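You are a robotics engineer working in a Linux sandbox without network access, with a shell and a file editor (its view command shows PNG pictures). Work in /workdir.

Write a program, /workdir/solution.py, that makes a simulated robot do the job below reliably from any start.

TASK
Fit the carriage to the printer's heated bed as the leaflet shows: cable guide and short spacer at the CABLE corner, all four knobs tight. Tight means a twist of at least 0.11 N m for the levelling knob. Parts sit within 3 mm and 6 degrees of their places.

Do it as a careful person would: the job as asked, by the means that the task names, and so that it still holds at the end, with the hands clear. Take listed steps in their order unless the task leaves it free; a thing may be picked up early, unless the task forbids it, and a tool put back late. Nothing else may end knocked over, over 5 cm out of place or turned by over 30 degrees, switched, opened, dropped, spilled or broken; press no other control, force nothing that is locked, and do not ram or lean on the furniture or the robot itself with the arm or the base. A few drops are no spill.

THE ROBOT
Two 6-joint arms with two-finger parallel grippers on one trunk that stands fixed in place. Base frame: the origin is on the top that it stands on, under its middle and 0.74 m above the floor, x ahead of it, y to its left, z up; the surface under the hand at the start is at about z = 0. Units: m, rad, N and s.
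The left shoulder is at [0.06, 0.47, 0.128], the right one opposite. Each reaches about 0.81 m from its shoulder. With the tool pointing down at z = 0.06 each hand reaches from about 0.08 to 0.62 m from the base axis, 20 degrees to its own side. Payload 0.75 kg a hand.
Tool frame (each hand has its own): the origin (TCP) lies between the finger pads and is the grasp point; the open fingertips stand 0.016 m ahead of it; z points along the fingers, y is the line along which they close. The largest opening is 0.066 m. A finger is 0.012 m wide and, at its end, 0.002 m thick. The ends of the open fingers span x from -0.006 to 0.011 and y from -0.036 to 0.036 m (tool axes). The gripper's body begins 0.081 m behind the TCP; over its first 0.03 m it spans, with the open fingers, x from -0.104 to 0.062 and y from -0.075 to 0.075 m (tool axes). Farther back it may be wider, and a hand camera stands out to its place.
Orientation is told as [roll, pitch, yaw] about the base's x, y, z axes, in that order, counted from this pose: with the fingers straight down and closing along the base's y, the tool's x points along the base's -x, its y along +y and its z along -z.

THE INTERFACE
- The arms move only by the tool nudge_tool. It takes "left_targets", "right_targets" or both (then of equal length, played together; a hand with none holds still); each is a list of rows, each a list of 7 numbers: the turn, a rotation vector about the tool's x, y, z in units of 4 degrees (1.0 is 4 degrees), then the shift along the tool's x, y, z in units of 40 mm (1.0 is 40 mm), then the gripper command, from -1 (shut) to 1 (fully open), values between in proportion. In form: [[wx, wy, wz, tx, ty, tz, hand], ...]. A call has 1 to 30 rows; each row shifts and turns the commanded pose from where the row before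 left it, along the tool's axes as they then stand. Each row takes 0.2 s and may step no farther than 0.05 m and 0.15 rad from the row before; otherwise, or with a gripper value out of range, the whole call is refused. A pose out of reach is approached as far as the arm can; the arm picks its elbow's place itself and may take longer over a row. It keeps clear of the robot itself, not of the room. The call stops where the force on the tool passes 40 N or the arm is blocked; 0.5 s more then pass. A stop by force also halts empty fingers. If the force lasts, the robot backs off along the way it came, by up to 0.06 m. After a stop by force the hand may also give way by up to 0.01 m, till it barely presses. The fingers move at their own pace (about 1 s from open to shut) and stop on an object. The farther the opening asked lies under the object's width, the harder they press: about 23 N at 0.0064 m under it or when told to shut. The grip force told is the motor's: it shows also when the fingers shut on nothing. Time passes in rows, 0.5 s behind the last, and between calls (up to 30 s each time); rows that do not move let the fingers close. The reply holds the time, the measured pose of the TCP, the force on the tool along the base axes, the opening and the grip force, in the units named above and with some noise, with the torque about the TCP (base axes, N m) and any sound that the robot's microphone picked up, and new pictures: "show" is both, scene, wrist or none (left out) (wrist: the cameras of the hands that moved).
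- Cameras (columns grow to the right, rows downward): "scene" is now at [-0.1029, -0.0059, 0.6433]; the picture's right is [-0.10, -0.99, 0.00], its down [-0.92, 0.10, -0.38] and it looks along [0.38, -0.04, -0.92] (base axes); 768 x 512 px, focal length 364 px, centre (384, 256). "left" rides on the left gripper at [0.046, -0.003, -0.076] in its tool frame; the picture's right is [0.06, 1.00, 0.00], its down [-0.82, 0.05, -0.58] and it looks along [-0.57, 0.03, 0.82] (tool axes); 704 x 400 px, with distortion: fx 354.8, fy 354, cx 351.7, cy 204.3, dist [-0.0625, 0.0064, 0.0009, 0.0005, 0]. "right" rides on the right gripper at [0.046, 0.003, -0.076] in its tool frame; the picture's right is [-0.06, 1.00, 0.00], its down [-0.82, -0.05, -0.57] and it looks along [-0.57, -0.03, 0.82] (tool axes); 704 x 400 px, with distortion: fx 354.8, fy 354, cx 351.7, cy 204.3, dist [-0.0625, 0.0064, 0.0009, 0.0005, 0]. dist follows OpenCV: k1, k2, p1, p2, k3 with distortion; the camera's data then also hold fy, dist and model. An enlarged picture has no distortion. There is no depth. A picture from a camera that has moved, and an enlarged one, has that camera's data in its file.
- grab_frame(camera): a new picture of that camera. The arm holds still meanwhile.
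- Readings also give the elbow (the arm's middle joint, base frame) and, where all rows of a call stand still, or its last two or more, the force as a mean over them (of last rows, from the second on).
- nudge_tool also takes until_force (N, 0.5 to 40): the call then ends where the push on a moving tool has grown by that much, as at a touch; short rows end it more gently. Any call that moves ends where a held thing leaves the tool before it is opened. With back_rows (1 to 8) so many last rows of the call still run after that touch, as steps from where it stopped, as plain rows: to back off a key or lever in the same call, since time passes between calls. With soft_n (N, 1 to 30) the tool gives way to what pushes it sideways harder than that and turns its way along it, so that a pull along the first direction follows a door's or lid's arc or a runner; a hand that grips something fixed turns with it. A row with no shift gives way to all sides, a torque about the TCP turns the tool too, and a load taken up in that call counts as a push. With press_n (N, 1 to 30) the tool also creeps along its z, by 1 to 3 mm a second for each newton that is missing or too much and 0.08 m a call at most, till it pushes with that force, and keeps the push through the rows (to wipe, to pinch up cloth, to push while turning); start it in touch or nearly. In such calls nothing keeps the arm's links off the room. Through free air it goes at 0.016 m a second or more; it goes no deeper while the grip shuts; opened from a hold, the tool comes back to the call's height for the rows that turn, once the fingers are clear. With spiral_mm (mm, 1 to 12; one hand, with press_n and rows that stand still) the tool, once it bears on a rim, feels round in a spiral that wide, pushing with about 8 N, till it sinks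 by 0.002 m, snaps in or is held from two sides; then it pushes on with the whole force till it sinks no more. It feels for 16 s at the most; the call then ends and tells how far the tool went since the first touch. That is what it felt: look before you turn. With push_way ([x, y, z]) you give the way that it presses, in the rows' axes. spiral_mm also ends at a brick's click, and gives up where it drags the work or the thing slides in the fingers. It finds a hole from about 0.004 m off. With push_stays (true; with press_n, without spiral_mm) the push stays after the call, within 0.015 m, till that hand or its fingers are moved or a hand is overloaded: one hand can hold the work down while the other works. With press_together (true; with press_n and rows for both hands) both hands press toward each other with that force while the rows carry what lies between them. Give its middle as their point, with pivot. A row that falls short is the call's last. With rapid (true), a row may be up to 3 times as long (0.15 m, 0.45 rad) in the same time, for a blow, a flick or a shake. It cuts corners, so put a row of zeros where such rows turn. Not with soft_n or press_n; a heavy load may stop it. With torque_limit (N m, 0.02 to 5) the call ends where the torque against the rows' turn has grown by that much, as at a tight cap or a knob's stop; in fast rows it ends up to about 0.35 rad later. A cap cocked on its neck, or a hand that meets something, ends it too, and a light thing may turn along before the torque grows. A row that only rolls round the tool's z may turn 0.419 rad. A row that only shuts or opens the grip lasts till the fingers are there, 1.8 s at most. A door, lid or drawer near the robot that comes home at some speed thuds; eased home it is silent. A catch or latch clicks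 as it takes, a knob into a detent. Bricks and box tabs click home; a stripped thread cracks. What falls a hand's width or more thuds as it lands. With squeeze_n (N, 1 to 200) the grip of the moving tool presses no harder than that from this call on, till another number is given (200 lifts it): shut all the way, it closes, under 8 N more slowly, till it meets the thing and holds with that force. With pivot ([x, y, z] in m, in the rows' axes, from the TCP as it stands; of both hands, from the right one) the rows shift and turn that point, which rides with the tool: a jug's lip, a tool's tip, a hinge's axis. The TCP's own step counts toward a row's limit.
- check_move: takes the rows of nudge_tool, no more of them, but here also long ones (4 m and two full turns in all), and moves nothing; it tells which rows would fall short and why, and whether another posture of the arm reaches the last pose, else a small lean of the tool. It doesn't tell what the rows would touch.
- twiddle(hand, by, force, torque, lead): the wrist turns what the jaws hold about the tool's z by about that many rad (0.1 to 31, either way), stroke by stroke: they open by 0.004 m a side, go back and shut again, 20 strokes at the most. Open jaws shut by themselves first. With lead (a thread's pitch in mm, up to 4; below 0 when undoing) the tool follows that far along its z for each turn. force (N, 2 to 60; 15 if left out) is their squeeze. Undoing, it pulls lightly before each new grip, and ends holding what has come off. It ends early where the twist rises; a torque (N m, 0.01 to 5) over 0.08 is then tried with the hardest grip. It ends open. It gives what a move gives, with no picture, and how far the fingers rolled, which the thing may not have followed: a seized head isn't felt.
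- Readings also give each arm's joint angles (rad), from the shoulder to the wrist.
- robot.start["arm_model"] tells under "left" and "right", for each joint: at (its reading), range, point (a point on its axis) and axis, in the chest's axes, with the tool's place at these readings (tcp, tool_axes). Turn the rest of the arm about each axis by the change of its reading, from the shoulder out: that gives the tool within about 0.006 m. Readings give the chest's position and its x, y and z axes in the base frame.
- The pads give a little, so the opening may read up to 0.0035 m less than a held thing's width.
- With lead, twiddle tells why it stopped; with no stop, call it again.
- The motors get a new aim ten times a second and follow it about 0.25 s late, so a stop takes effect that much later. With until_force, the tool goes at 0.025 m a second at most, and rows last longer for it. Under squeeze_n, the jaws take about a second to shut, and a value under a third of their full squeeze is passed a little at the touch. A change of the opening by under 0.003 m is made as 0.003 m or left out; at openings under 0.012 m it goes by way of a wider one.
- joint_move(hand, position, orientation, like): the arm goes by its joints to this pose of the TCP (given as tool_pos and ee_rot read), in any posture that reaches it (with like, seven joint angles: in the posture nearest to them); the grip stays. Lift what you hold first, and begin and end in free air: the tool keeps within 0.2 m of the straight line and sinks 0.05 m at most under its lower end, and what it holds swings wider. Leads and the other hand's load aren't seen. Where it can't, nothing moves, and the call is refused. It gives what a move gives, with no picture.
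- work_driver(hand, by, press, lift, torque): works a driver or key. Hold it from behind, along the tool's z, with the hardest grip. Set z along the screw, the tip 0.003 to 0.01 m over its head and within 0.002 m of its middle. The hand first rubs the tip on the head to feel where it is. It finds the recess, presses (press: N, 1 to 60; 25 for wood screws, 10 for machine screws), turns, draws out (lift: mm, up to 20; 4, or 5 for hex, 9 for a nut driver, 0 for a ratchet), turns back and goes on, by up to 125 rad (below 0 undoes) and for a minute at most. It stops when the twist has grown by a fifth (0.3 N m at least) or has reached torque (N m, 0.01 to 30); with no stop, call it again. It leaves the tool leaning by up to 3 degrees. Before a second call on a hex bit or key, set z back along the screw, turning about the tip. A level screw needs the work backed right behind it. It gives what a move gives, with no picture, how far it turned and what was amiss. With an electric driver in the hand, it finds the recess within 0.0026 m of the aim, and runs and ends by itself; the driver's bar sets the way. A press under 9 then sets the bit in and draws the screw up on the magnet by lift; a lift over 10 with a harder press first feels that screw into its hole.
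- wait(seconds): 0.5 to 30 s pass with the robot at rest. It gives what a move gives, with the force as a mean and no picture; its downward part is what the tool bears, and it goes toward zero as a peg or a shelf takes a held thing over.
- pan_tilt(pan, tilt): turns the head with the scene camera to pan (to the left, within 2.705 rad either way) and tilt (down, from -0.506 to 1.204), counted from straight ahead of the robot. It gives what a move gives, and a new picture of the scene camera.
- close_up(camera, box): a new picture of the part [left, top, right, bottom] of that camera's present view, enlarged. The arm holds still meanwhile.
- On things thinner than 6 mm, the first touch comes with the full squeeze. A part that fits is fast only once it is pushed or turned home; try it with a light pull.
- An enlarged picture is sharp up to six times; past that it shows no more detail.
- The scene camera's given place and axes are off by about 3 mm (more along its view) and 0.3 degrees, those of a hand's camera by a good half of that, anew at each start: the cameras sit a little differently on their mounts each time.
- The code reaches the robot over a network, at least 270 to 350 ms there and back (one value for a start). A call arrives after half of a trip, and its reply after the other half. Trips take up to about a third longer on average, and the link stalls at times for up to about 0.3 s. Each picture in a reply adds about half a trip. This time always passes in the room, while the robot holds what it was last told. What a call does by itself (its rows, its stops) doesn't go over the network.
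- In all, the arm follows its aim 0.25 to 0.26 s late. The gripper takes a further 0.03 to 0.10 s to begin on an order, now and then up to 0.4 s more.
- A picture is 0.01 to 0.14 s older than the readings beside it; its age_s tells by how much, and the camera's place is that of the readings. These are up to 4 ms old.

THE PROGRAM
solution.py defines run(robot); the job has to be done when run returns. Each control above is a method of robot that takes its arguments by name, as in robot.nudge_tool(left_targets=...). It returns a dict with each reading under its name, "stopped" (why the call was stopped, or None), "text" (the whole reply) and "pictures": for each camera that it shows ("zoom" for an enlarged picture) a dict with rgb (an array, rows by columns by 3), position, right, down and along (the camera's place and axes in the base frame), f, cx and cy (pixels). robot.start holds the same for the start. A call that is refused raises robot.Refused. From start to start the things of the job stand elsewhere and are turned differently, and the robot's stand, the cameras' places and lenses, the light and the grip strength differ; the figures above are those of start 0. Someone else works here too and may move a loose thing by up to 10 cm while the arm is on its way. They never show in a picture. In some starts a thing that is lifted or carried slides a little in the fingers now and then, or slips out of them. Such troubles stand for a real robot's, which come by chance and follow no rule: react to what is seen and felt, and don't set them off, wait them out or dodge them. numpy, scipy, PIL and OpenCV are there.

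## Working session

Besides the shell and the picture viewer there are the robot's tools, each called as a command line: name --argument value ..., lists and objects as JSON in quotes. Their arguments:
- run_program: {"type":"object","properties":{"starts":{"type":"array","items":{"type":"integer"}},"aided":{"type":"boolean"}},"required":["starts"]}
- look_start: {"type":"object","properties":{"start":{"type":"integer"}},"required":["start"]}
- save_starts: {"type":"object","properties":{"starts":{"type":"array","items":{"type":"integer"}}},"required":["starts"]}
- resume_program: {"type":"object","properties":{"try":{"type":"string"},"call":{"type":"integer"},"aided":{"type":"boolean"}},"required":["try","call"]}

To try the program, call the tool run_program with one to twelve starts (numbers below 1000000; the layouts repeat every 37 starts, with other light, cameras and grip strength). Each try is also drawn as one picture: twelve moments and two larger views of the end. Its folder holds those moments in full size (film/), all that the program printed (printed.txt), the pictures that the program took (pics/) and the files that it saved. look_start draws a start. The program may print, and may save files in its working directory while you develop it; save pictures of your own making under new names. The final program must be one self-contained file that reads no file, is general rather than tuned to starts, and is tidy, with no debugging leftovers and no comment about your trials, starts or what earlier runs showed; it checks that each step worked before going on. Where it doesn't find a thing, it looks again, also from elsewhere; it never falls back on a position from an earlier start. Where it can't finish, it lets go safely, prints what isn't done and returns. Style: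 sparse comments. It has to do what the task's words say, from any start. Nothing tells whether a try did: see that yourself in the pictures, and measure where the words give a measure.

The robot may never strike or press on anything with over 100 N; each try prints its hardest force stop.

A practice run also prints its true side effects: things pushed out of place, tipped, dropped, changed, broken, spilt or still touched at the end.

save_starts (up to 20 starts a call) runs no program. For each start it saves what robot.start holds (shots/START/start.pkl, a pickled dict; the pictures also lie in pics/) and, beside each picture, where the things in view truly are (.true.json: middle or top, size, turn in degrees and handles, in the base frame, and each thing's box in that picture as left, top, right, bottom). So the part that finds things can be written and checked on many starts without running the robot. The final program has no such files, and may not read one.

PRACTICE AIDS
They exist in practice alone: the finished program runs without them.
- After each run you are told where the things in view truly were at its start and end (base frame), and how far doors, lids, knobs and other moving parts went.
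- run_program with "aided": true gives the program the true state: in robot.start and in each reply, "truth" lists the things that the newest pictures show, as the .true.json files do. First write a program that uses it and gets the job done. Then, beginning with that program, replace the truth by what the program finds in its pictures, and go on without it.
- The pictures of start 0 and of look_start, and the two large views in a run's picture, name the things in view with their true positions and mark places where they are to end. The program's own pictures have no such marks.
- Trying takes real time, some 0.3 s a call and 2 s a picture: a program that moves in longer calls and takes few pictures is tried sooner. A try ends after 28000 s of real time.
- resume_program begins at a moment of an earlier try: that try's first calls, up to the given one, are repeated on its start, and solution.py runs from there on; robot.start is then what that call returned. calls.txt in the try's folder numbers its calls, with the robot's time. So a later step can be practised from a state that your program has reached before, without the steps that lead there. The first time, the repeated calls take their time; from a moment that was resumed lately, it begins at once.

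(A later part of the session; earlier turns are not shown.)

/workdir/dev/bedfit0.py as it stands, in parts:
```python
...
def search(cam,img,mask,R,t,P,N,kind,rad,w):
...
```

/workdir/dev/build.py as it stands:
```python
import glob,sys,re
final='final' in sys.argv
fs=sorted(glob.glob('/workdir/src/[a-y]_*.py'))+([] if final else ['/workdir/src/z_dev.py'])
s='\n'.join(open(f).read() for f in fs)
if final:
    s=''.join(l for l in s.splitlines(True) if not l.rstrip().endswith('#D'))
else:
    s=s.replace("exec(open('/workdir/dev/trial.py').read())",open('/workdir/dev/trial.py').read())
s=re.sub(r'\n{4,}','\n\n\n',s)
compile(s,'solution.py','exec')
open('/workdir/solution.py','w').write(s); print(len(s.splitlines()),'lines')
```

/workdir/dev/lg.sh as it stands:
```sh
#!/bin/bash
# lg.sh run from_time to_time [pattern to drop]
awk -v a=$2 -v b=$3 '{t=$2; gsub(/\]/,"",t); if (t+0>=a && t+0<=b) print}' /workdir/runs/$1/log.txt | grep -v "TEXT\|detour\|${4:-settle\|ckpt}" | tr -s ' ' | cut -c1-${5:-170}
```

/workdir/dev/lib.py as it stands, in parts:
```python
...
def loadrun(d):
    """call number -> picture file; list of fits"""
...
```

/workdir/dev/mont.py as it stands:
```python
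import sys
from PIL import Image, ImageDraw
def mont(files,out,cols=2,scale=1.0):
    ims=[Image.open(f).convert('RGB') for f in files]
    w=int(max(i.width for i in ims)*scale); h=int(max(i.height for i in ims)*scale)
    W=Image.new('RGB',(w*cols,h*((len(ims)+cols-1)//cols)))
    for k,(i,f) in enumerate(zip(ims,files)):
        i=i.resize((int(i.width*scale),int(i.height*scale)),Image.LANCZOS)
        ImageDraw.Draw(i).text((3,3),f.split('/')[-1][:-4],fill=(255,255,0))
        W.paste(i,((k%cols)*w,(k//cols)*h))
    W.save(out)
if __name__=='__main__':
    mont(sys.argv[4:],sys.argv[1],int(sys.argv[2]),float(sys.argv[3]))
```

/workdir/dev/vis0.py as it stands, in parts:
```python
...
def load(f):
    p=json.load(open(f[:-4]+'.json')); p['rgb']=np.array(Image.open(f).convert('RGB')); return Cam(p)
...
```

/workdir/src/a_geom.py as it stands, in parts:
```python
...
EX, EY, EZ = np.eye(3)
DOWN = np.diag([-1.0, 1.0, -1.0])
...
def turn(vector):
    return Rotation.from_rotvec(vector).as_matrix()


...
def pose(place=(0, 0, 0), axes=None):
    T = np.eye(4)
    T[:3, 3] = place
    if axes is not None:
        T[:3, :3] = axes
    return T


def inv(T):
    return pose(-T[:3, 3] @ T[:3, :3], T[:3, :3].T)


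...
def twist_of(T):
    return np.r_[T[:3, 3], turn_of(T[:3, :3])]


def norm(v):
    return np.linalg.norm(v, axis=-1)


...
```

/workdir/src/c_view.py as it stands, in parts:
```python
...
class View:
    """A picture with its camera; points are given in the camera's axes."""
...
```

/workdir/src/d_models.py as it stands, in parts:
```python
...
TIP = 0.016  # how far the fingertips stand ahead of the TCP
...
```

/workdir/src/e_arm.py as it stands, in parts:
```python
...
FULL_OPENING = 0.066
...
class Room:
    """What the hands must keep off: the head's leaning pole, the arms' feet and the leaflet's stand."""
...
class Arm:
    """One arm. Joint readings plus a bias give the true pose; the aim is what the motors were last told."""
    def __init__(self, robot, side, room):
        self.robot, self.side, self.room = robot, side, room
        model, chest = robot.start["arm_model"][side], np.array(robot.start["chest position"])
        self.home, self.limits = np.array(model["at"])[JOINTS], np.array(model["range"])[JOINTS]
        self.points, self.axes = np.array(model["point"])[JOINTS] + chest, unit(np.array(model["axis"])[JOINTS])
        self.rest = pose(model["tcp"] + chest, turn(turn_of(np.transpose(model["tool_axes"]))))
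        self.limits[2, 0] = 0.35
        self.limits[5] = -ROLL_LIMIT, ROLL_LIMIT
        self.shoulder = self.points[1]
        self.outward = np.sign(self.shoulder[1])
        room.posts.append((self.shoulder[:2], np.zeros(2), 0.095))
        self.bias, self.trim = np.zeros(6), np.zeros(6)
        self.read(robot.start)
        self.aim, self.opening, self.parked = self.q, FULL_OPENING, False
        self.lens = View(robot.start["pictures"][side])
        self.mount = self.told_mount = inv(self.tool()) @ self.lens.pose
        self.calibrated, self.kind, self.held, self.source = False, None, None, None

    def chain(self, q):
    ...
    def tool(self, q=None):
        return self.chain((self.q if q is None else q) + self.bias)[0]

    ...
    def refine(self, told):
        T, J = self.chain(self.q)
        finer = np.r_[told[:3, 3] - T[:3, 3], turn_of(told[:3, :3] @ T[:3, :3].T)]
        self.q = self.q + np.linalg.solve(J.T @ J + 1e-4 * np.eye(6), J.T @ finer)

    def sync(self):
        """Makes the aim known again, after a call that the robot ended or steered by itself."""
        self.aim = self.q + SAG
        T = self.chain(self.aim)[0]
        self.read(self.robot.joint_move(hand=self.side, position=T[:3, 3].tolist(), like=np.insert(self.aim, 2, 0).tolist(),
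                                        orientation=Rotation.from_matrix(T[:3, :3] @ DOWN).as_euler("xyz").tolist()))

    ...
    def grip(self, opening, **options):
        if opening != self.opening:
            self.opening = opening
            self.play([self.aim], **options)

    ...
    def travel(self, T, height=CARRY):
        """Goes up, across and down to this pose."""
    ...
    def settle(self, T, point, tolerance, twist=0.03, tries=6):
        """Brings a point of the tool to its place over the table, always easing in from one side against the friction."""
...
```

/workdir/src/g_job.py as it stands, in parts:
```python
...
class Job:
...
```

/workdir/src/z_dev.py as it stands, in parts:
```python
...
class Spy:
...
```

View /tmp/m1.png

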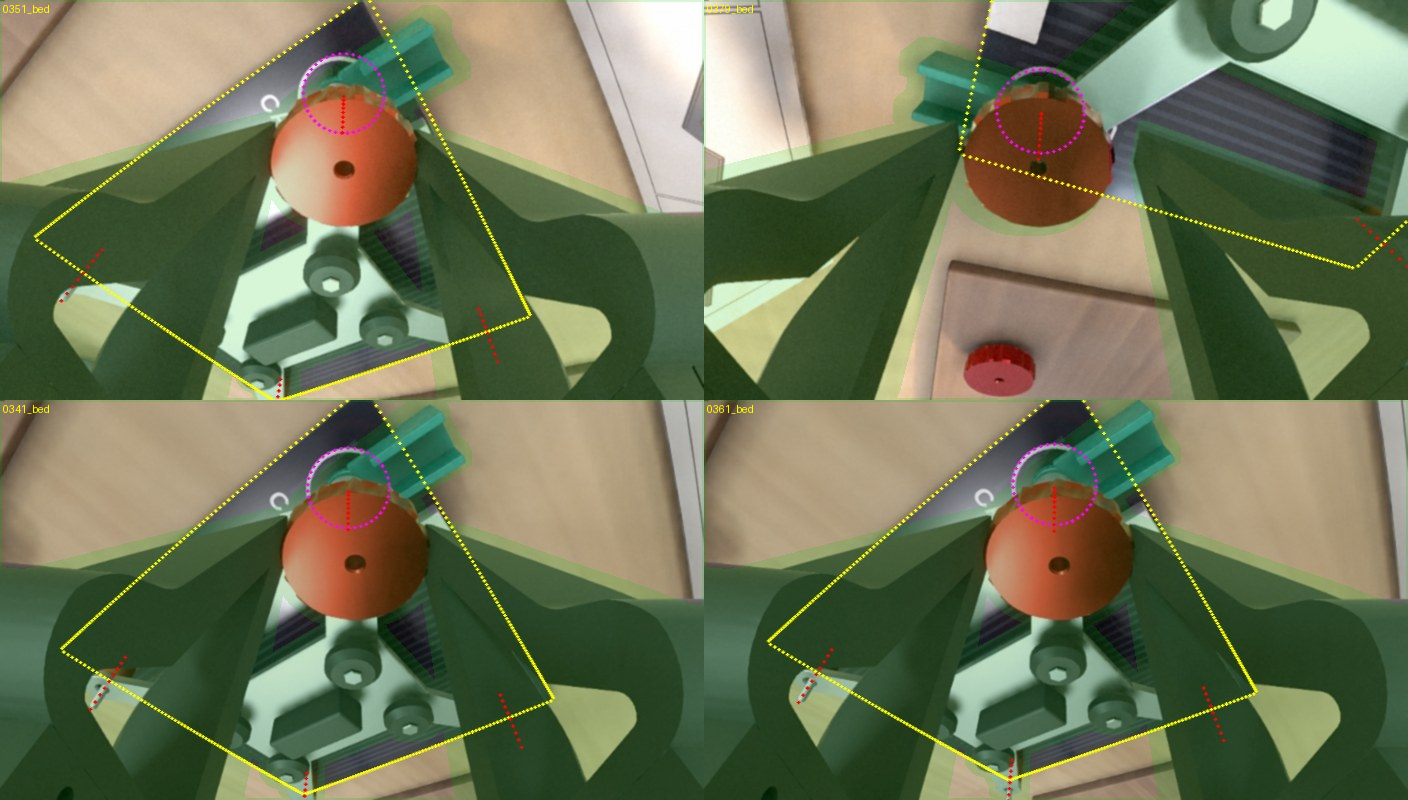

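```bash
cd /workdir && cat > dev/m1.py <<'E'
from lib import *
import re
for run in sys.argv[1:]:
    pics,fits=loadrun(run)
    st=pickle.load(open(f"/workdir/shots/{run.split('start')[1]}/start.pkl",'rb'))
    class R: start=st
    room=Room(); arms={s:Arm(R,s,room) for s in('left','right')}
    for l in open(f'/workdir/runs/{run}/log.txt'):
        m=re.search(r'cal (\w+) .* bias \[(.*?)\]',l)
        if m: arms[m[1]].bias=np.radians([float(x) for x in m[2].split()])
    mv={}
    for l in open(f'/workdir/runs/{run}/moves.txt'):
        m=re.match(r'(\d+) (\S+) (\w+) p \[(.*?)\] q \[(.*?)\]',l); mv[int(m[1])]=(m[3],np.array(m[4].split(),float),np.array(m[5].split(),float))
    n=0
    for c,f in sorted(pics.items()):
        if c-1 in mv and c>40:
            side,p,q=mv[c-1]; a=arms[side]; j=json.load(open(f[:-4]+'.json'))
            if norm(np.array(j['position'])-p/1e3)>0.2: continue
            j['rgb']=np.zeros((8,8,3)); v=View(j); a.q=q.copy()
            for k in range(3): a.refine(v.pose@inv(a.told_mount))
            n+=1
            if n%6==0: print(c,side,'q6',q[5],'diff in tool',(a.tool()[:3,3]*1e3-p)@a.tool()[:3,:3], 'base',a.tool()[:3,3]*1e3-p)
    print({k:v for k,v in j.items() if k!='rgb'})
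E
cd dev && python3 m1.py 012_start6
```

```text
68 left q6 -2.19 diff in tool [-0.208  2.459 -0.251] base [-0.303 -2.455  0.177]
97 left q6 1.28 diff in tool [0.386 0.04  0.046] base [-0.381 -0.073 -0.046]
122 right q6 2.03 diff in tool [-0.598 -0.004  0.126] base [ 0.421 -0.4    0.191]
158 right q6 -0.12 diff in tool [ 0.299 -0.203  0.546] base [ 0.1   -0.347 -0.546]
183 left q6 -0.31 diff in tool [-0.581  0.687  1.145] base [ 0.817 -0.389 -1.142]
211 right q6 0.9 diff in tool [-0.439  0.042  0.471] base [ 0.435 -0.069 -0.471]
236 right q6 1.14 diff in tool [ 0.056 -0.195  0.202] base [-0.059 -0.193 -0.203]
267 left q6 -1.32 diff in tool [-1.166  1.733  0.237] base [ 0.492 -2.027 -0.26 ]
290 left q6 -1.33 diff in tool [-0.831  1.776  0.276] base [ 0.739 -1.82  -0.257]
312 left q6 -1.34 diff in tool [-0.912  1.966  0.349] base [ 0.82  -2.011 -0.322]
340 left q6 -1.34 diff in tool [-0.677  1.771  0.448] base [ 0.835 -1.711 -0.416]
378 left q6 -0.42 diff in tool [-1.134  1.218  0.464] base [ 1.265 -1.076 -0.478]
398 left q6 -1.32 diff in tool [-1.048  1.904  0.65 ] base [ 0.682 -2.056 -0.675]
420 left q6 -1.33 diff in tool [-1.057  1.73   0.536] base [ 0.541 -1.951 -0.549]
444 left q6 -1.32 diff in tool [-1.146  1.93  -0.155] base [ 0.626 -2.156  0.14 ]
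467 left q6 -1.33 diff in tool [-0.981  1.872  0.554] base [ 0.706 -1.998 -0.534]
505 left q6 -0.41 diff in tool [-1.027  0.961  0.07 ] base [ 0.999 -0.988 -0.098]
527 left q6 -1.33 diff in tool [-1.073  1.861 -0.579] base [ 0.615 -2.065  0.557]
548 left q6 -1.33 diff in tool [-0.919  1.763  0.576] base [ 0.657 -1.875 -0.579]
576 left q6 2.8 diff in tool [0.77  1.823 0.339] base [-1.587 -1.182 -0.338]
603 left q6 2.8 diff in tool [0.874 1.687 0.261] base [-1.436 -1.243 -0.266]
643 left q6 2.81 diff in tool [1.088 1.514 0.098] base [-1.214 -1.414 -0.109]
672 left q6 2.8 diff in tool [0.744 1.507 0.291] base [-1.297 -1.069 -0.292]
{'position': [0.3753, -0.0307, 0.1247], 'right': [-0.9603, -0.2749, -0.0463], 'down': [-0.2459, 0.7569, 0.6055], 'along': [-0.1314, 0.5929, -0.7945], 'f': 354.8, 'cx': 351.7, 'cy': 204.3, 'fy': 354.0, 'dist': [-0.0625, 0.0064, 0.0009, 0.0005, 0], 'model': 'radial', 'age_s': 0.097}
```

```bash
cd /workdir && cp dev/trial.py dev/trial_tight.py && cat > dev/trial.py <<'E'
def run(robot):
    robot = Spy(robot)
    job = Job(robot)
    arm = job.arms[0]
    arm.sync()
    def told(r):
        return pose(r["left_tool_pos"], Rotation.from_euler("xyz", r["left_ee_rot"]).as_matrix() @ DOWN)
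    for place, yaw, w in [((0.37, 0.05, 0.1), 0.4, 0.066), ((0.37, 0.05, 0.1), 0.4, 0.038), ((0.37, 0.05, 0.1), 2.4, 0.038), ((0.25, 0.2, 0.1), 0.4, 0.038)]:
        T = pose(place, turn(EZ * yaw) @ DOWN)
        arm.travel(T); arm.grip(w)
        arm.settle(T, EZ * TIP, 0.001, tries=2)
        A = told(arm.reply); q = arm.q.copy()
        r = robot.grab_frame(camera='left')
        B = View(r['pictures']['left']).pose @ inv(arm.told_mount)
        r2 = robot.wait(seconds=1); C = told(r2)
        r3 = robot.nudge_tool(left_targets=[[0] * 6 + [2 * w / FULL_OPENING - 1]], show='wrist'); D = told(r3)
        E = View(r3['pictures']['left']).pose @ inv(arm.told_mount)
        print(list(r.keys())[:6] if yaw > 2 else '', 'pic', twist_of(inv(A) @ B) * 1e3, 'wait', twist_of(inv(A) @ C) * 1e3, 'same reply', twist_of(inv(D) @ E) * 1e3, 'fk', twist_of(inv(A) @ arm.chain(q)[0]) * 1e3)
E
python3 dev/build.py
```

```text
1416 lines
```

run_program --starts '[6]' --aided true

```text
start 6: the program crashed; ended at 25 s after 14 calls; force stops 0; side effects: none; picture: runs/013_start6/film.png
truly, at the start (base frame, m): heated bed middle [0.284, -0.047, 0.019], turned -92.0 degrees; cable guide middle [0.352, 0.306, 0.016], turned 5.0 degrees; short spacer middle [0.302, 0.315, 0.015], turned 77.0 degrees; long spacer middle [0.274, 0.247, 0.017], turned -89.0 degrees; long spacer middle [0.253, 0.184, 0.017], turned -89.0 degrees; long spacer middle [0.287, 0.122, 0.017], turned -160.0 degrees; bed carriage middle [0.294, -0.294, 0.018], turned -104.0 degrees; levelling knob middle [0.207, 0.297, 0.015], turned -89.0 degrees; levelling knob middle [0.116, 0.217, 0.007], turned 8.0 degrees; levelling knob middle [0.224, 0.121, 0.015], turned -136.0 degrees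; levelling knob middle [0.337, 0.18, 0.015], turned -89.0 degrees; spacer board middle [0.274, 0.224, 0.006], turned -89.0 degrees; leaflet middle [0.566, 0.005, 0.133], turned -92.0 degrees; carriage board middle [0.256, -0.296, 0.004], turned -98.0 degrees
truly, at the end (base frame, m): heated bed middle [0.284, -0.047, 0.019], turned -92.0 degrees; cable guide middle [0.352, 0.306, 0.016], turned 5.0 degrees; short spacer middle [0.302, 0.315, 0.015], turned 77.0 degrees; long spacer middle [0.274, 0.247, 0.017], turned -89.0 degrees; long spacer middle [0.253, 0.184, 0.017], turned -89.0 degrees; long spacer middle [0.287, 0.122, 0.017], turned -160.0 degrees; bed carriage middle [0.294, -0.294, 0.018], turned -104.0 degrees; levelling knob middle [0.207, 0.297, 0.015], turned -89.0 degrees; levelling knob middle [0.116, 0.217, 0.007], turned 8.0 degrees; levelling knob middle [0.224, 0.121, 0.015], turned -136.0 degrees; levelling knob middle [0.337, 0.18, 0.015], turned -89.0 degrees; leaflet middle [0.566, 0.005, 0.133], turned -92.0 degrees; spacer board middle [0.274, 0.224, 0.006], turned -89.0 degrees; carriage board middle [0.256, -0.296, 0.004], turned -98.0 degrees
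 pic [ 0.32  0.37  0.37  0.91 -1.51 -0.46] wait [ 0.07  0.35  0.7  -2.   -0.    0.  ] same reply [ 0.46 -0.03  0.09  1.62 -0.95 -0.42] fk [ 0.  0.  0.  0. -0.  0.]
 pic [ 0.45  0.34 -0.2   0.79 -0.95 -0.16] wait [ 0.16  0.39  0.2  -2.   -0.    0.  ] same reply [ 0.64  0.05  0.32  1.44 -0.46  0.29] fk [-0. -0. -0. -0.  0.  0.]
Traceback (most recent call last):
  File "solution.py", line 1407, in run
    arm.travel(T); arm.grip(w)
    ~~~~~~~~~~^^^
  File "solution.py", line 668, in travel
    raise Trouble(f"the {self.side} arm does not reach there")
<run_path>.Trouble: the left arm does not reach there
```

```bash
cd /workdir && cat > dev/m2.py <<'E'
from lib import *
import re
run=sys.argv[1]; lo,hi=int(sys.argv[2]),int(sys.argv[3])
pics,fits=loadrun(run)
mv={}
for l in open(f'/workdir/runs/{run}/moves.txt'):
    mv[int(l.split()[0])]=l
for c in range(lo,hi):
    if c in mv: print(' '.join(mv[c].split())[:190])
    if c in pics:
        j=json.load(open(pics[c][:-4]+'.json')); print(c,'cam',j['position'],j['along'],j['age_s'])
E
cd dev; python3 m2.py 012_start6 331 346; cat ../runs/012_start6/pics/000_left.json | head -c 400; echo; python3 -c "
import pickle; s=pickle.load(open('/workdir/shots/6/start.pkl','rb')); print(s['left_tool_pos'],s['left_ee_rot'],s['pictures']['left']['position'],s['pictures']['left']['along'])"
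```

```text
331 610.1 left p [367.77 15.71 61.9 ] q [ 0.98 0.75 0.97 -0.03 1.42 -1.34] lead [ 0.04 -6.23 -9.57 5.2 6.69 3.94] F [-3.0, 5.1, 0.7] M [-0.08, -0.15, -0.02] w 0.0378
332 cam [0.3955, 0.0547, 0.1395] [-0.351, -0.4237, -0.8351] 0.104
333 cam [0.3955, 0.0547, 0.1394] [-0.3512, -0.4235, -0.8351] 0.08
334 614.1 left p [367.78 15.69 63.02] q [ 0.98 0.75 0.97 -0.03 1.43 -1.34] lead [ 0.92 -5.04 -7.08 3.09 3.57 5.64] F [2.7, -3.2, 5.0] M [0.37, 0.14, -0.04] w 0.0378
335 cam [0.3959, 0.0549, 0.1407] [-0.3539, -0.4227, -0.8343] 0.095
336 cam [0.3958, 0.0549, 0.1405] [-0.3542, -0.4225, -0.8343] 0.104
337 618.1 left p [367.86 16.49 58.85] q [ 0.98 0.76 0.96 -0.03 1.43 -1.34] lead [ 1.04 -12.65 -4.65 5.31 0.5 2.32] F [4.3, -4.8, 4.5] M [0.36, 0.18, -0.04] w 0.0378
338 620.9 left p [367.66 15.4 63.78] q [ 0.98 0.75 0.96 -0.03 1.43 -1.34] lead [-0.64 -7.17 -2.01 7.06 -1.63 3.83] F [0.9, -1.5, 3.9] M [0.38, 0.14, 0.01] w 0.0378
339 623.8 left p [367.87 15.51 61.88] q [ 0.98 0.75 0.97 -0.03 1.43 -1.34] lead [-0.91 -7.6 -4.02 8.22 1.83 4.3 ] F [2.8, -3.0, 4.3] M [0.37, 0.15, -0.04] w 0.0378
340 cam [0.3958, 0.0545, 0.1399] [-0.3496, -0.4214, -0.8367] 0.096
341 cam [0.3957, 0.0545, 0.1397] [-0.3499, -0.4212, -0.8368] 0.092
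342 626.8 left p [367.28 15.22 56.78] q [ 0.98 0.75 0.98 -0.03 1.41 -1.34] lead [ -2.36 -0.36 5.6 8.89 -13.13 1.47] F [0.9, -1.1, 12.9] M [0.43, 0.23, 0.01] w 0.0378
343 628.0 left p [367.81 14.43 56.73] q [ 0.98 0.75 0.98 -0.03 1.41 -1.34] lead [ -1.78 3.56 11.58 7.16 -17.49 1.04] F [4.4, -5.6, 17.2] M [0.52, 0.29, 0.02] w 0.0378
344 629.2 left p [367.63 13.64 56.26] q [ 0.98 0.75 0.99 -0.03 1.4 -1.34] lead [ -2.53 6.43 11.39 6.16 -15.8 1.24] F [4.2, -7.3, 18.0] M [0.49, 0.3, 0.0] w 0.0378
345 630.7 left p [366.83 15.19 65.36] q [ 0.98 0.75 0.96 -0.03 1.45 -1.34] lead [ -0.32 -48.59 -20.17 1.9 8.71 0.05] F [-0.6, 0.2, -5.8] M [-0.38, -0.16, 0.01] w 0.0378
{"position": [0.3511, 0.2908, 0.2859], "right": [-0.0584, 0.9982, 0.0056], "down": [0.8216, 0.0448, 0.5683], "along": [0.5671, 0.0378, -0.8228], "f": 354.8, "cx": 351.7, "cy": 204.3, "fy": 354.0, "dist": [-0.0625, 0.0064, 0.0009, 0.0005, 0], "model": "radial", "age_s": 0.086}
[0.397, 0.2951, 0.2091] [0.003, 0.008, 0.0] [0.3511 0.2908 0.2859] [ 0.5671  0.0378 -0.8228]
```

```bash
cd /workdir && sed -i 's/for place, yaw, w in \[.*\]:/for place, yaw, w in [((0.368, 0.016, 0.08), 0.35, 0.066), ((0.368, 0.016, 0.08), 0.35, 0.038), ((0.368, 0.016, 0.08), -1.0, 0.038), ((0.368, 0.016, 0.08), -2.6, 0.038), ((0.25, 0.2, 0.1), 0.4, 0.038), ((0.25, 0.2, 0.1), -2.4, 0.016)]:/' dev/trial.py && sed -i "s/print(list(r.keys())\[:6\] if yaw > 2 else '', /print(q[5].round(1), /; s/, 'fk', twist_of(inv(A) @ arm.chain(q)\[0\]) \* 1e3//" dev/trial.py && python3 dev/build.py
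```

```text
1416 lines
```

run_program --starts '[6]' --aided true

```text
start 6: the program ran to its end; ended at 87 s after 39 calls; force stops 0; side effects: none; picture: runs/014_start6/film.png
truly, at the start (base frame, m): heated bed middle [0.284, -0.047, 0.019], turned -92.0 degrees; cable guide middle [0.352, 0.306, 0.016], turned 5.0 degrees; short spacer middle [0.302, 0.315, 0.015], turned 77.0 degrees; long spacer middle [0.274, 0.247, 0.017], turned -89.0 degrees; long spacer middle [0.253, 0.184, 0.017], turned -89.0 degrees; long spacer middle [0.287, 0.122, 0.017], turned -160.0 degrees; bed carriage middle [0.294, -0.294, 0.018], turned -104.0 degrees; levelling knob middle [0.207, 0.297, 0.015], turned -89.0 degrees; levelling knob middle [0.116, 0.217, 0.007], turned 8.0 degrees; levelling knob middle [0.224, 0.121, 0.015], turned -136.0 degrees; levelling knob middle [0.337, 0.18, 0.015], turned -89.0 degrees; spacer board middle [0.274, 0.224, 0.006], turned -89.0 degrees; leaflet middle [0.566, 0.005, 0.133], turned -92.0 degrees; carriage board middle [0.256, -0.296, 0.004], turned -98.0 degrees
truly, at the end (base frame, m): heated bed middle [0.284, -0.047, 0.019], turned -92.0 degrees; long spacer middle [0.274, 0.247, 0.017], turned -89.0 degrees; long spacer middle [0.253, 0.184, 0.017], turned -89.0 degrees; long spacer middle [0.287, 0.122, 0.017], turned -160.0 degrees; bed carriage middle [0.294, -0.294, 0.018], turned -104.0 degrees; levelling knob middle [0.207, 0.297, 0.015], turned -89.0 degrees; levelling knob middle [0.116, 0.217, 0.007], turned 8.0 degrees; levelling knob middle [0.224, 0.121, 0.015], turned -136.0 degrees; levelling knob middle [0.337, 0.18, 0.015], turned -89.0 degrees; spacer board middle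 [0.274, 0.224, 0.006], turned -89.0 degrees; leaflet middle [0.566, 0.005, 0.133], turned -92.0 degrees; carriage board middle [0.256, -0.296, 0.004], turned -98.0 degrees
1.3 pic [ 0.39  0.44  0.93  0.98 -0.23 -1.45] wait [ 0.21  0.29  1.1  -2.    2.    0.01] same reply [ 0.24  0.12  0.14  2.18 -1.88 -1.38]
1.3 pic [ 0.37  0.31  0.22  2.31 -1.77 -0.18] wait [0.38 0.13 0.4  0.   0.   0.  ] same reply [ 0.31  0.07  0.13  0.96 -1.5  -0.33]
-0.0 pic [-0.82  0.42  0.37  0.98 -1.14  0.26] wait [ 0.02 -0.22  0.5   0.    0.    0.  ] same reply [-0.84  0.58 -0.08  1.11 -0.1   0.19]
-1.6 pic [-0.65  1.89  1.07  5.29  0.57  0.18] wait [-0.07  0.3   1.5   3.   -0.    0.  ] same reply [-0.45  1.7  -0.02  3.33  0.73  0.15]
1.4 pic [ 0.45  0.22  0.44  1.84 -1.12 -1.11] wait [0.07 0.36 1.   0.   0.   0.  ] same reply [ 0.51  0.25 -0.45  2.17 -0.81 -0.96]
-1.4 pic [-1.01  1.72  0.02  2.36  1.28  0.06] wait [-0.08 -0.35  0.3   2.    0.   -0.  ] same reply [-1.01  1.88  0.31  1.75  1.16  0.45]
```

```bash
cd /workdir && sed -i '/self.refine(view.pose @ inv(self.told_mount))/d; s/self.mount = self.told_mount = /self.mount = /' src/e_arm.py && dev/lg.sh 012_start3 150 225 "settle\|ckpt\|sight held" 150 | head -40; dev/lg.sh 012_start5 60 80; ls runs/012_start3/ov | tr '\n' ' ' | cut -c1-900; ls runs/012_start5/ov
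```

```text
[78 154] sight bed [0.83 0.97 0. ] moved [-0.64 0.11 1. ] [0.16 0.16 0.16]
[78 154] line up 1 miss [ 2.25 1.4 -0.93] [-0.1 0.42 0.49]
[82 161] sight bed [0.84 0.97 0. ] moved [ 0.01 0.03 -0.02] [0.11 0.06 0.01]
[82 161] line up 2 miss [1.17 1.34 0.1 ] [-0.19 0.22 -0.12]
[86 168] sight bed [0.84 0.97 0. ] moved [-0.3 0. -0.18] [-0.09 -0.05 -0.02]
[86 168] line up 3 miss [1.68 1.6 0.01] [ 0.16 -0. 0.01]
[89 172] sight bed [0.82 0.97 0. ] moved [0.28 0.15 0.27] [ 0.03 -0.01 0.03]
[89 172] line up 4 miss [ 1.02 1.35 -1.14] [0.03 0.24 0.08]
[90 175] slide [ 0.01 0.04 -11.86] extra 0.0 went [-1.72 1.15 -5.94] F [ 3. -4.1 16.2]
[91 176] slide [ 0.01 0.04 -11.86] extra 4.0 went [-1.54 1.03 -7.2 ] F [ 1.6 -0.3 19.4]
[92 178] slide [ 0.01 0.04 -11.86] extra 6.0 went [-1.54 1.13 -7.41] F [ 0.4 0.1 19.2]
[92 178] entry short 4.4 at [ 0.09 -0.19 30.39 3.92 -1.83 -1.41]
[95 179] sight bed [0.76 0.97 0. ] moved [ 0.61 -0.1 -0.57] [-0.04 -0.04 -0.1 ]
[95 179] line up 0 miss [ 0.45 -0.8 7.61] [-2.23 0.5 -0.31]
[98 183] sight bed [0.82 0.96 0. ] moved [-0.4 0.11 0.28] [-0.03 0.05 0.04]
[98 183] line up 1 miss [ 2.09 0.52 -1.31] [-0.47 0.28 0.22]
[103 193] sight bed [0.82 0.96 0. ] moved [0.04 0.19 0.06] [ 0.04 0.02 -0. ]
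[103 193] line up 2 miss [ 2.04 0.89 -1.27] [-0.59 -0.11 0.29]
[106 197] sight bed [0.88 0.96 0. ] moved [ 0.08 -0.14 -0.1 ] [-0.05 -0.08 -0.04]
[106 197] line up 3 miss [1.41 1.95 0.91] [0.1 0.12 0.28]
[109 201] sight bed [0.89 0.96 0. ] moved [-0.02 -0.04 0.09] [0.02 0.03 0.04]
[109 201] line up 4 miss [ 1.63 2.13 -0.06] [ 0.1 -0.12 -0.05]
[110 204] slide [ 0. 0.04 -12.94] extra 0.0 went [-1. 0.46 -6.44] F [ 5.5 -5.3 18. ]
[111 205] slide [ 0. 0.04 -12.94] extra 4.0 went [-0.18 0.19 -8.14] F [ 3. -3.1 16.3]
[112 206] slide [ 0. 0.04 -12.94] extra 6.0 went [ 0.28 -0.35 -10.2 ] F [ 1.8 -2.1 15.8]
[112 206] entry short 2.7 at [ 2.2 2.7 28.52 14.92 -17.87 -6.95]
[113 210] slide [ 0. 0.09 -28.52] extra 0.0 went [ 2.14 -1.27 -19.95] F [ 3.1 -4.6 25. ]
[114 211] slide [ 0. 0.09 -28.52] extra 4.0 went [ 2.76 -2.32 -20.27] F [ 2.5 -3.7 28.5]
[115 212] slide [ 0. 0.09 -28.52] extra 8.0 went [ 3.52 -3.15 -20.41] F [-1.3 0.5 30.8]
[115 212] seated cable guide short 8.1 in tool [-8.13 -6. 6.05]
[119 219] sight bed [0.92 0.94 0. ] moved [ 0.28 -0.62 -1.62] [-0.33 -0.28 0.06]
[120 219] placed cable guide 0.36 off [0.36 0.59 0.84] [ 1.05 -0.13 0.53]
[120 219] TROUBLE the cable guide does not sit in its place
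[26 62] cal left [0.94 0.92 0. ] bias [-0.83 0.63 -0.84 0.45 3.09 0.78] bed [-0.46 -4.06 8.37] cost 9.4
[27 64] cable guide by left cost 3.21 direct True
[30 77] TROUBLE the cable guide is not where it was seen
0012_cal.jpg 0014_cal.jpg 0017_cal.jpg 0021_cal.jpg 0023_cal.jpg 0026_cal.jpg 0029_spot.jpg 0033_spot.jpg 0035_spot.jpg 0037_spot.jpg 0040_spot.jpg 0044_held.jpg 0046_held.jpg 0047_bed.jpg 0050_held.jpg 0051_bed.jpg 0054_held.jpg 0055_bed.jpg 0057_held.jpg 0058_bed.jpg 0063_held.jpg 0064_bed.jpg 0069_held.jpg 0070_bed.jpg 0077_held.jpg 0078_bed.jpg 0081_held.jpg 0082_bed.jpg 0085_held.jpg 0086_bed.jpg 0088_held.jpg 0089_bed.jpg 0094_held.jpg 0095_bed.jpg 0097_held.jpg 0098_bed.jpg 0102_held.jpg 0103_bed.jpg 0105_held.jpg 0106_bed.jpg 0108_held.jpg 0109_bed.jpg 0119_bed.jpg 0120_placed.jpg 0128_spot.jpg 0133_spot.jpg 0135_spot.jpg 0137_spot.jpg 0141_spot.jpg 0145_held.jpg 0147_held.jpg 0148_bed.jpg 0157_spot.jpg 0163_spot.jpg 0168_held.jpg 0170_held.jpg 0171_bed.jpg 0175_held.jpg 0176_bed.jpg 0178_held.jpg 0179_bed.jpg 0182_held.jpg 0183_bed.jpg 0187_held.jpg 0188_bed.jpg 0198_bed.jpg 019
0012_cal.jpg
0014_cal.jpg
0017_cal.jpg
0021_cal.jpg
0023_cal.jpg
0026_cal.jpg
0030_lost0.55.jpg
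0072_lost0.54.jpg
0114_lost0.53.jpg
```

```bash
cd /workdir && dev/lg.sh 012_start4 170 500 "settle\|ckpt\|sight held\|slide" 130 | cut -c1-130 | head -70
```

```text
[80 171] spot cable guide 0.86 [368.72 -74.57 5.4 ] tilt 7.1 moved [-0.18 -0.24 -0.02]
[80 171] pick miss [ 0.73 -0.93 19.89]
[82 176] gripped 0.0171 held [-0.48 0. 15.72] tilt 16.8
[87 181] sight bed [0.92 0.91 0.65] moved [-0.05 0. -0.74] [ 0.2 -0.12 0.33]
[87 181] line up 0 miss [-0.01 -0.79 8.13] [-0.5 0.04 -0.23]
[92 191] sight bed [0.92 0.92 0.64] moved [ 0.27 -0.14 -0.07] [0.08 0.09 0.03]
[92 191] line up 1 miss [ 0.12 -0.06 -1.14] [-0.2 -0.29 0.03]
[94 195] entry short -1.4 at [-0.53 -0.39 24.58 -4.6 -4.71 2.4 ]
[95 198] seated cable guide short 0.7 in tool [-0.18 -1.04 0.85]
[99 205] sight bed [0.92 0.91 0.35] moved [-2.06 0.2 0.03] [-0.04 -0.11 0.22]
[100 205] placed cable guide 0.83 off [-0.6 -0.74 0.99] [-0.19 -0.19 0.13]
[101 207] short spacer by left cost 0.00 direct True
[104 217] spot short spacer 0.99 [332.39 241.09 8.93] tilt 0.0 moved [ 3.38 -3.27 -0.07]
[109 226] spot short spacer 0.87 [332.8 240.55 8.05] tilt 0.3 moved [ 0.17 -0.3 -0.04]
[109 226] pick miss [ 0.08 -0.85 16.28]
[112 232] gripped 0.0129 held [ 2.34 0. 14.94] tilt 0.2
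[117 241] sight bed [0.67 0.9 0. ] moved [ 0.42 -0.26 0.42] [ 0.09 0.02 -1.04]
[117 241] line up 0 miss [-1.58 1.61 9.49] [-0.31 0.15 1.15]
[121 248] sight bed [0.69 0.89 0. ] moved [-0.29 0.14 0.37] [0.01 0.01 0.03]
[121 248] line up 1 miss [ 0.3 1.67 -2.13] [ 0.04 0.05 -0.17]
[129 266] sight bed [0.67 0.89 0. ] moved [ 0.14 -0.39 -0.25] [ 0.01 0.03 -0.02]
[129 266] line up 2 miss [-0.53 1.56 -0.86] [-0.01 0.19 -0.04]
[132 270] sight bed [0.69 0.92 0. ] moved [0.01 0.2 0.07] [-0.04 -0.04 -0.01]
[132 270] line up 3 miss [0.69 1.25 0.72] [ 0.18 -0.18 -0.02]
[136 276] sight bed [0.7 0.89 0. ] moved [-0.25 -0.2 0.1 ] [0.02 0.05 0. ]
[136 276] line up 4 miss [-0.24 1.81 0.78] [ 0.21 0.16 -0.07]
[139 282] entry short 6.2 at [ 0.52 1.48 28.26 16.47 -3.57 -1.71]
[142 284] sight bed [0.66 0.91 0. ] moved [ 1.44 0.91 -0.06] [ 0.03 0. -0.17]
[142 284] line up 0 miss [-0.79 0.54 5.99] [0.21 0.1 0.09]
[147 293] sight bed [0.68 0.89 0. ] moved [-0.09 -0.09 0.18] [-0.04 -0. 0.04]
[147 293] line up 1 miss [0.54 2.35 1.25] [ 0.2 -0.05 0.07]
[155 312] sight bed [0.69 0.9 0. ] moved [-0.21 -0.07 -0.39] [ 0.02 -0.01 -0.01]
[155 312] line up 2 miss [1.33 2.36 0.78] [ 0.25 0.07 -0.07]
[160 321] sight bed [0.7 0.9 0. ] moved [ 0.1 0.36 -0.16] [-0.01 -0. -0.01]
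[160 321] line up 3 miss [ 0.53 1.27 -1.4 ] [0.02 0.07 0.02]
[163 325] sight bed [0.69 0.89 0. ] moved [-0.02 -0.06 0.39] [ 0.01 -0.02 -0. ]
[163 325] line up 4 miss [ 0.13 1.69 -0.55] [ 0.08 -0.05 0.01]
[166 331] entry short 6.2 at [ 0.78 0.67 28.18 11.77 -7.04 0.12]
[169 332] sight bed [0.67 0.91 0. ] moved [ 0.12 0. -0.25] [-0.01 -0.01 -0.01]
[169 332] line up 0 miss [-1.1 0.27 3.08] [ 0.06 -0.04 0.12]
[173 339] sight bed [0.68 0.88 0. ] moved [ 0.08 -0.14 0.26] [ 0.01 0.02 -0.04]
[173 339] line up 1 miss [-0.19 1.59 1.34] [0.09 0.22 0.22]
[176 343] sight bed [0.68 0.89 0. ] moved [-0.2 0.03 -0.13] [0.02 0.04 0.03]
[176 343] line up 2 miss [0.5 1.87 1.3 ] [ 0.21 -0.05 0.23]
[183 358] sight bed [0.69 0.9 0. ] moved [ 0.35 0.12 -0.01] [-0.02 -0.01 0. ]
[183 358] line up 3 miss [ 0.23 2.19 -0.02] [ 0.15 -0.28 -0.22]
[188 368] sight bed [0.68 0.89 0. ] moved [-0.02 -0.2 0.13] [-0. -0.02 0. ]
[188 368] line up 4 miss [-0.05 2.23 0.35] [ 0.26 -0.09 -0.1 ]
[191 373] entry short 6.2 at [ 0.35 1.63 28.24 15.88 -7.75 -1.62]
[194 375] sight bed [0.66 0.91 0. ] moved [0.13 0.07 0.04] [-0.01 0.01 -0.05]
[194 375] line up 0 miss [-0.45 2.16 6.77] [ 0.41 -0.2 -0.02]
[201 390] sight bed [0.68 0.88 0. ] moved [-0.11 0.26 -0.23] [-0.01 -0.01 -0.01]
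[201 390] line up 1 miss [0.15 2.03 0.99] [ 0.32 0.16 -0. ]
[205 397] sight bed [0.68 0.9 0. ] moved [-0.11 0.14 0.08] [0. 0.01 0.01]
[205 397] line up 2 miss [-0.31 2.08 0.57] [ 0.29 -0.15 0.18]
[210 406] sight bed [0.7 0.9 0. ] moved [ 0.16 -0.29 -0.15] [ 0. -0.05 0.01]
[210 406] line up 3 miss [-0.58 1.9 -0.68] [ 0.07 0.24 -0. ]
[215 416] sight bed [0.7 0.9 0. ] moved [0.13 0.21 0.27] [0.03 0.03 0. ]
[215 416] line up 4 miss [-0.3 1.64 -0.68] [ 0.06 0.08 -0.12]
[218 421] entry short 6.5 at [ 1. 2.27 28.47 16.24 -5.8 -1.02]
[221 423] sight bed [0.67 0.91 0. ] moved [ 0.11 0.15 -0.09] [-0.02 0.01 -0.05]
[221 423] line up 0 miss [0.23 2.79 5.57] [ 0.46 -0.2 -0.02]
[226 432] sight bed [0.68 0.91 0. ] moved [-0.08 0.08 -0.03] [-0.02 0.01 0.01]
[226 432] line up 1 miss [-0.12 1.9 0.59] [ 0.17 -0.34 -0.05]
[230 439] sight bed [0.68 0.9 0. ] moved [-0.13 -0.26 0.08] [0.03 0.02 0.02]
[230 439] line up 2 miss [0.12 1.53 1.15] [ 0.23 -0.2 -0.09]
[233 443] sight bed [0.69 0.88 0. ] moved [ 0.28 -0.13 -0.11] [-0.03 -0.03 -0.01]
[233 443] line up 3 miss [ 0.28 2. -1.23] [ 0.01 -0.03 -0.04]
[236 447] sight bed [0.7 0.89 0. ] moved [-0.08 0.29 -0.01] [ 0.02 -0.02 0.01]
[236 447] line up 4 miss [ 0.22 1.99 -0.51] [-0.12 0.3 -0.06]
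```

```bash
cd /workdir && python3 dev/mont.py /tmp/m1.png 2 0.9 runs/012_start3/ov/0109_bed.jpg runs/012_start3/ov/0120_placed.jpg runs/012_start4/ov/0136_bed.jpg runs/012_start5/ov/0030_lost0.55.jpg $(ls runs/012_start4/ov/*lost* | head -1) $(ls runs/012_start2/ov/*lost* | head -1); dev/lg.sh 012_start2 200 260 "settle\|ckpt\|sight held\|slide" 130
```

```text
[103 205] sight bed [0.93 0.94 0. ] moved [-0.14 0.07 -0.24] [-0.04 0.09 -0.02]
[103 205] line up 1 miss [-0.13 -0.51 -0.69] [-0.24 0.38 0.15]
[105 209] entry short -2.1 at [ 0.44 0.66 23.97 1.65 3.17 -0.02]
[106 212] seated long spacer short 0.8 in tool [0.92 0.32 0.39]
[110 219] sight bed [0.83 0.95 0. ] moved [-0.75 0.94 -0.1 ] [0.06 0.05 0.22]
[111 219] placed long spacer 0.92 off [-0.01 -0.64 -0.06] [ 0.4 0.02 -0.5 ]
[112 222] long spacer by right cost 3.57 direct True
[114 227] TROUBLE the long spacer is not where it was seen
[118 237] bed [ 0.24 -0.03 0. -0. -0. -1.58] [0.96 0.99 0. ]
[119 237] cable guide at [0.45 0.71 0.01] 0.46
[119 237] cable guide at [ 0.56 -0.05 0.01] 0.42
[119 237] cable guide at [0.57 0.06 0.01] 0.52
[119 237] short spacer at [0.45 0.73 0.02] 0.49
[119 237] short spacer at [0.45 0.71 0.02] 0.59
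[119 237] short spacer at [0.2 0.44 0.02] 0.23
[119 237] long spacer at [0.23 0.24 0.02] 0.93
[119 237] long spacer at [0.31 0.16 0.02] 0.93
[119 237] knob at [0.04 0.2 0.02] 1.05
[119 237] knob at [0.16 0.13 0.02] 1.06
[119 237] knob at [0.15 0.23 0.02] 1.06
[119 237] knob at [0.31 0.2 0.02] 1.06
[119 237] knob at [ 0.57 -0.06 0.02] 0.58
[119 237] long spacer by left cost 0.03 direct False
[121 244] spot long spacer 1.03 [233.97 238.17 8.82] tilt 0.2 moved [ 1.45 -4.78 1.82]
[126 253] spot long spacer 0.88 [234.32 238.73 9.19] tilt 0.1 moved [0.31 0.63 0.52]
[126 253] pick miss [ 1.44 -0.4 20.76]
[128 256] spot long spacer 0.86 [234.36 238.54 9.14] tilt 0.1 moved [ 0.05 -0.2 -0.07]
[128 256] pick miss [ 0.79 -1.01 20.12]
```

View /tmp/m1.png

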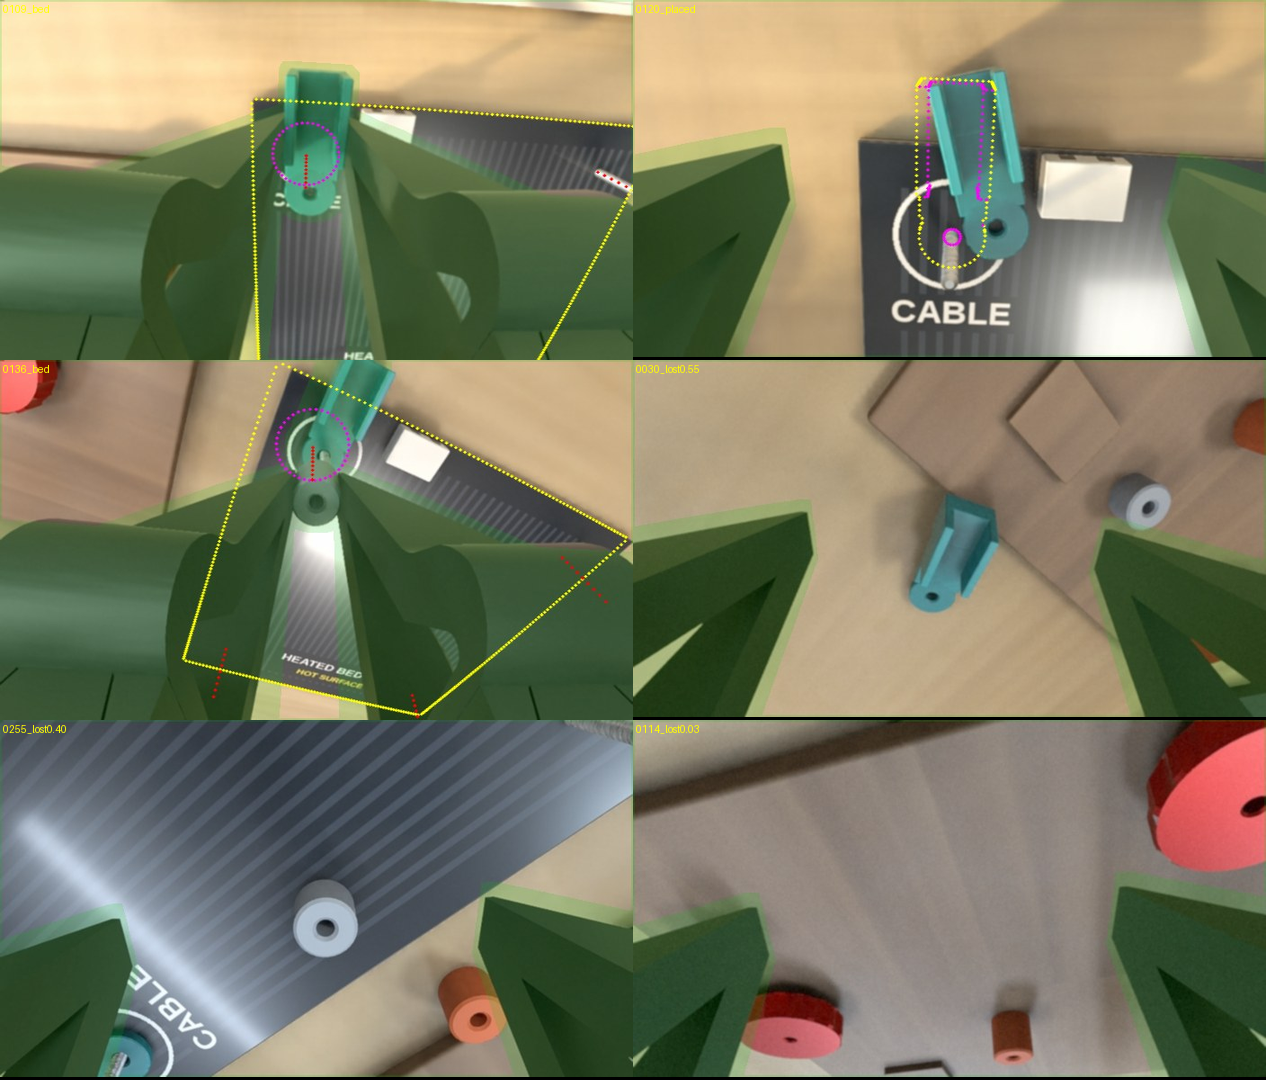

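```bash
cd /workdir && cat > dev/slips.py <<'E'
import re,sys,glob,numpy as np
for f in sorted(glob.glob(f'/workdir/runs/{sys.argv[1]}_*/log.txt')):
    prev=''; n=0
    for l in open(f):
        if 'gripped' in l: n+=1
        m=re.search(r'sight held (\S+) moved \[(.*?)\] \[(.*?)\]',l)
        if m:
            d=np.array(m[2].split(),float); r=np.array(m[3].split(),float)
            if np.abs(d).max()>2 or np.abs(r).max()>3 or float(m[1])<0.6: print(f.split('/')[3],' '.join(l.split())[:110],'|',' '.join(prev.split())[:45])
        if not re.search('TEXT|settle|detour',l): prev=l
    print(f.split('/')[3],n,'grips')
E
python3 dev/slips.py 012 | head -40; grep -h "placed" runs/012_*/log.txt | tr -s ' ' | cut -d']' -f2- | sort | cut -c1-90 | head -50
```

```text
012_start0 [154 303] sight held 0.66 moved [-1.12 0.44 0.32] [-1.78 5.8 0.24] width 0.0135 | [152 300] gripped 0.0135 held [ 0.21 0. 15.45
012_start0 10 grips
012_start2 [96 193] sight held 0.77 moved [-3.26 -0.35 1. ] [ 0.91 0.32 -0.78] width 0.0128 | [94 191] gripped 0.0128 held [ 3.18 0. 15.49]
012_start2 [154 310] sight held 0.90 moved [-1.36 -0.37 -2.31] [ 3.1 -0.34 0.05] width 0.0145 | [152 308] gripped 0.0145 held [-0.04 0. 11.98
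012_start2 9 grips
012_start3 [54 112] sight held 0.68 moved [0.14 0. 2.08] [ 0.01 1.28 -0.04] width 0.0168 | [51 105] line up 1 miss [ 1.38 1.96 -0.07] [ 
012_start3 [69 136] sight held 0.75 moved [-0.95 -0.34 -2.89] [ 0.1 -5.73 0.81] width 0.0168 | [67 134] entry short 3.8 at [ 0.05 0.42 29.75
012_start3 [145 275] sight held 0.73 moved [-2.04 0.17 -0.15] [-0.34 -1.2 -0.32] width 0.0174 | [143 273] gripped 0.0174 held [ 2.62 0. 15.41
012_start3 5 grips
012_start4 4 grips
012_start5 0 grips
012_start6 10 grips
012_start7 [245 497] sight held 0.68 moved [-3.26 -0.36 1.56] [2.21 0.96 0.13] width 0.0129 | [243 495] gripped 0.0131 held [ 4.58 0. 19.13
012_start7 9 grips
012_start8 [39 94] sight held 0.82 moved [ 3.07 -0.17 -0.31] [ 0.88 -0.11 0.29] width 0.0174 | [37 92] gripped 0.0174 held [ 0.96 0. 15.5 ] 
012_start8 7 grips
 placed cable guide 0.36 off [0.36 0.59 0.84] [ 1.05 -0.13 0.53]
 placed cable guide 0.38 off [0.54 1.2 0.79] [-0.74 0.19 0.35]
 placed cable guide 0.42 off [ 0.09 -1.3 -3.84] [-0.44 0.39 0.32]
 placed cable guide 0.83 off [-0.6 -0.74 0.99] [-0.19 -0.19 0.13]
 placed cable guide 0.85 off [-0.28 -0.29 0.34] [-0.07 -0.53 -0.2 ]
 placed cable guide 0.88 off [-0.14 -0.34 0.35] [ 0.19 -0.23 -2.24]
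 placed cable guide 0.89 off [ 0.13 -0.24 0.34] [ 0.32 -0.12 -0.16]
 placed cable guide 0.91 off [ 0.1 -0.8 0.62] [ 0.19 0.2 -0.2 ]
 placed cable guide 0.91 off [ 0.51 -0.62 0.89] [ 0.17 -0.17 -0.02]
 placed carriage 0.89 off [ 0.43 -1.15 0.09] [-0.06 -0.17 0.11]
 placed carriage 0.90 off [ 0.34 -0.79 -0.02] [ 0.11 -0.02 0.01]
 placed carriage 0.91 off [ 0.11 -0.18 -0.15] [0.02 0.1 0.02]
 placed carriage 0.92 off [ 0.32 -0.36 0.19] [0.11 0.16 0. ]
 placed knob 0.81 off [0.06 0.53 0.54] [-0.21 0.08 -0.04]
 placed knob 0.82 off [-0.15 0.59 0.33] [-0.15 -0.2 -0.16]
 placed knob 0.84 off [0.25 0.29 0.12] [-0.39 -0.17 0.04]
 placed knob 0.86 off [-0.23 0.47 0.56] [-0.19 -0. 0.02]
 placed long spacer 0.18 off [-0.6 -0.26 -0.13] [ 1.3 1.75 -0.01]
 placed long spacer 0.29 off [ 1.37 -0.48 -1.36] [-1.17 -3.2 0.01]
 placed long spacer 0.73 off [ 0.16 -0.59 0.05] [ 0.24 -0.13 -0.03]
 placed long spacer 0.74 off [-0.39 -0.53 1.11] [-0.03 0.02 -0.01]
 placed long spacer 0.75 off [ 0.02 -0.2 0.81] [-0.02 -0.05 -0.13]
 placed long spacer 0.76 off [ 0.1 -0.05 0.99] [-0.1 -0.04 -0.02]
 placed long spacer 0.76 off [ 0.27 -0.39 0.28] [0.34 0.25 0.1 ]
 placed long spacer 0.76 off [-1.01 0.02 0.25] [ 0.31 -0.34 0.19]
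 placed long spacer 0.77 off [ 0.02 -0.03 0.46] [ 0.34 0.05 -0.03]
 placed long spacer 0.79 off [ 0.17 -0.03 0.33] [ 0.22 0.26 -0.04]
 placed long spacer 0.79 off [-0.41 0.14 0.83] [-0.01 -0.06 -0.16]
 placed long spacer 0.82 off [ 0.23 -1. 1.26] [0. 0.35 0.03]
 placed long spacer 0.82 off [-0.31 0.08 -0.58] [ 0.39 -0.11 -0.38]
 placed long spacer 0.92 off [-0.01 -0.64 -0.06] [ 0.4 0.02 -0.5 ]
 placed short spacer 0.71 off [-0.47 0.57 1.77] [0.22 0.03 0.32]
 placed short spacer 0.75 off [-0.63 -0.23 1.76] [ 0.23 -0.05 0.02]
 placed short spacer 0.75 off [-0.63 1.35 2.21] [ 3.24 0.49 -0.01]
 placed short spacer 0.76 off [ 0.3 -0.11 1.19] [ 0.32 0.18 -0.21]
 placed short spacer 0.78 off [ 0.48 -0.31 0.7 ] [-0.13 -0.01 0.07]
```

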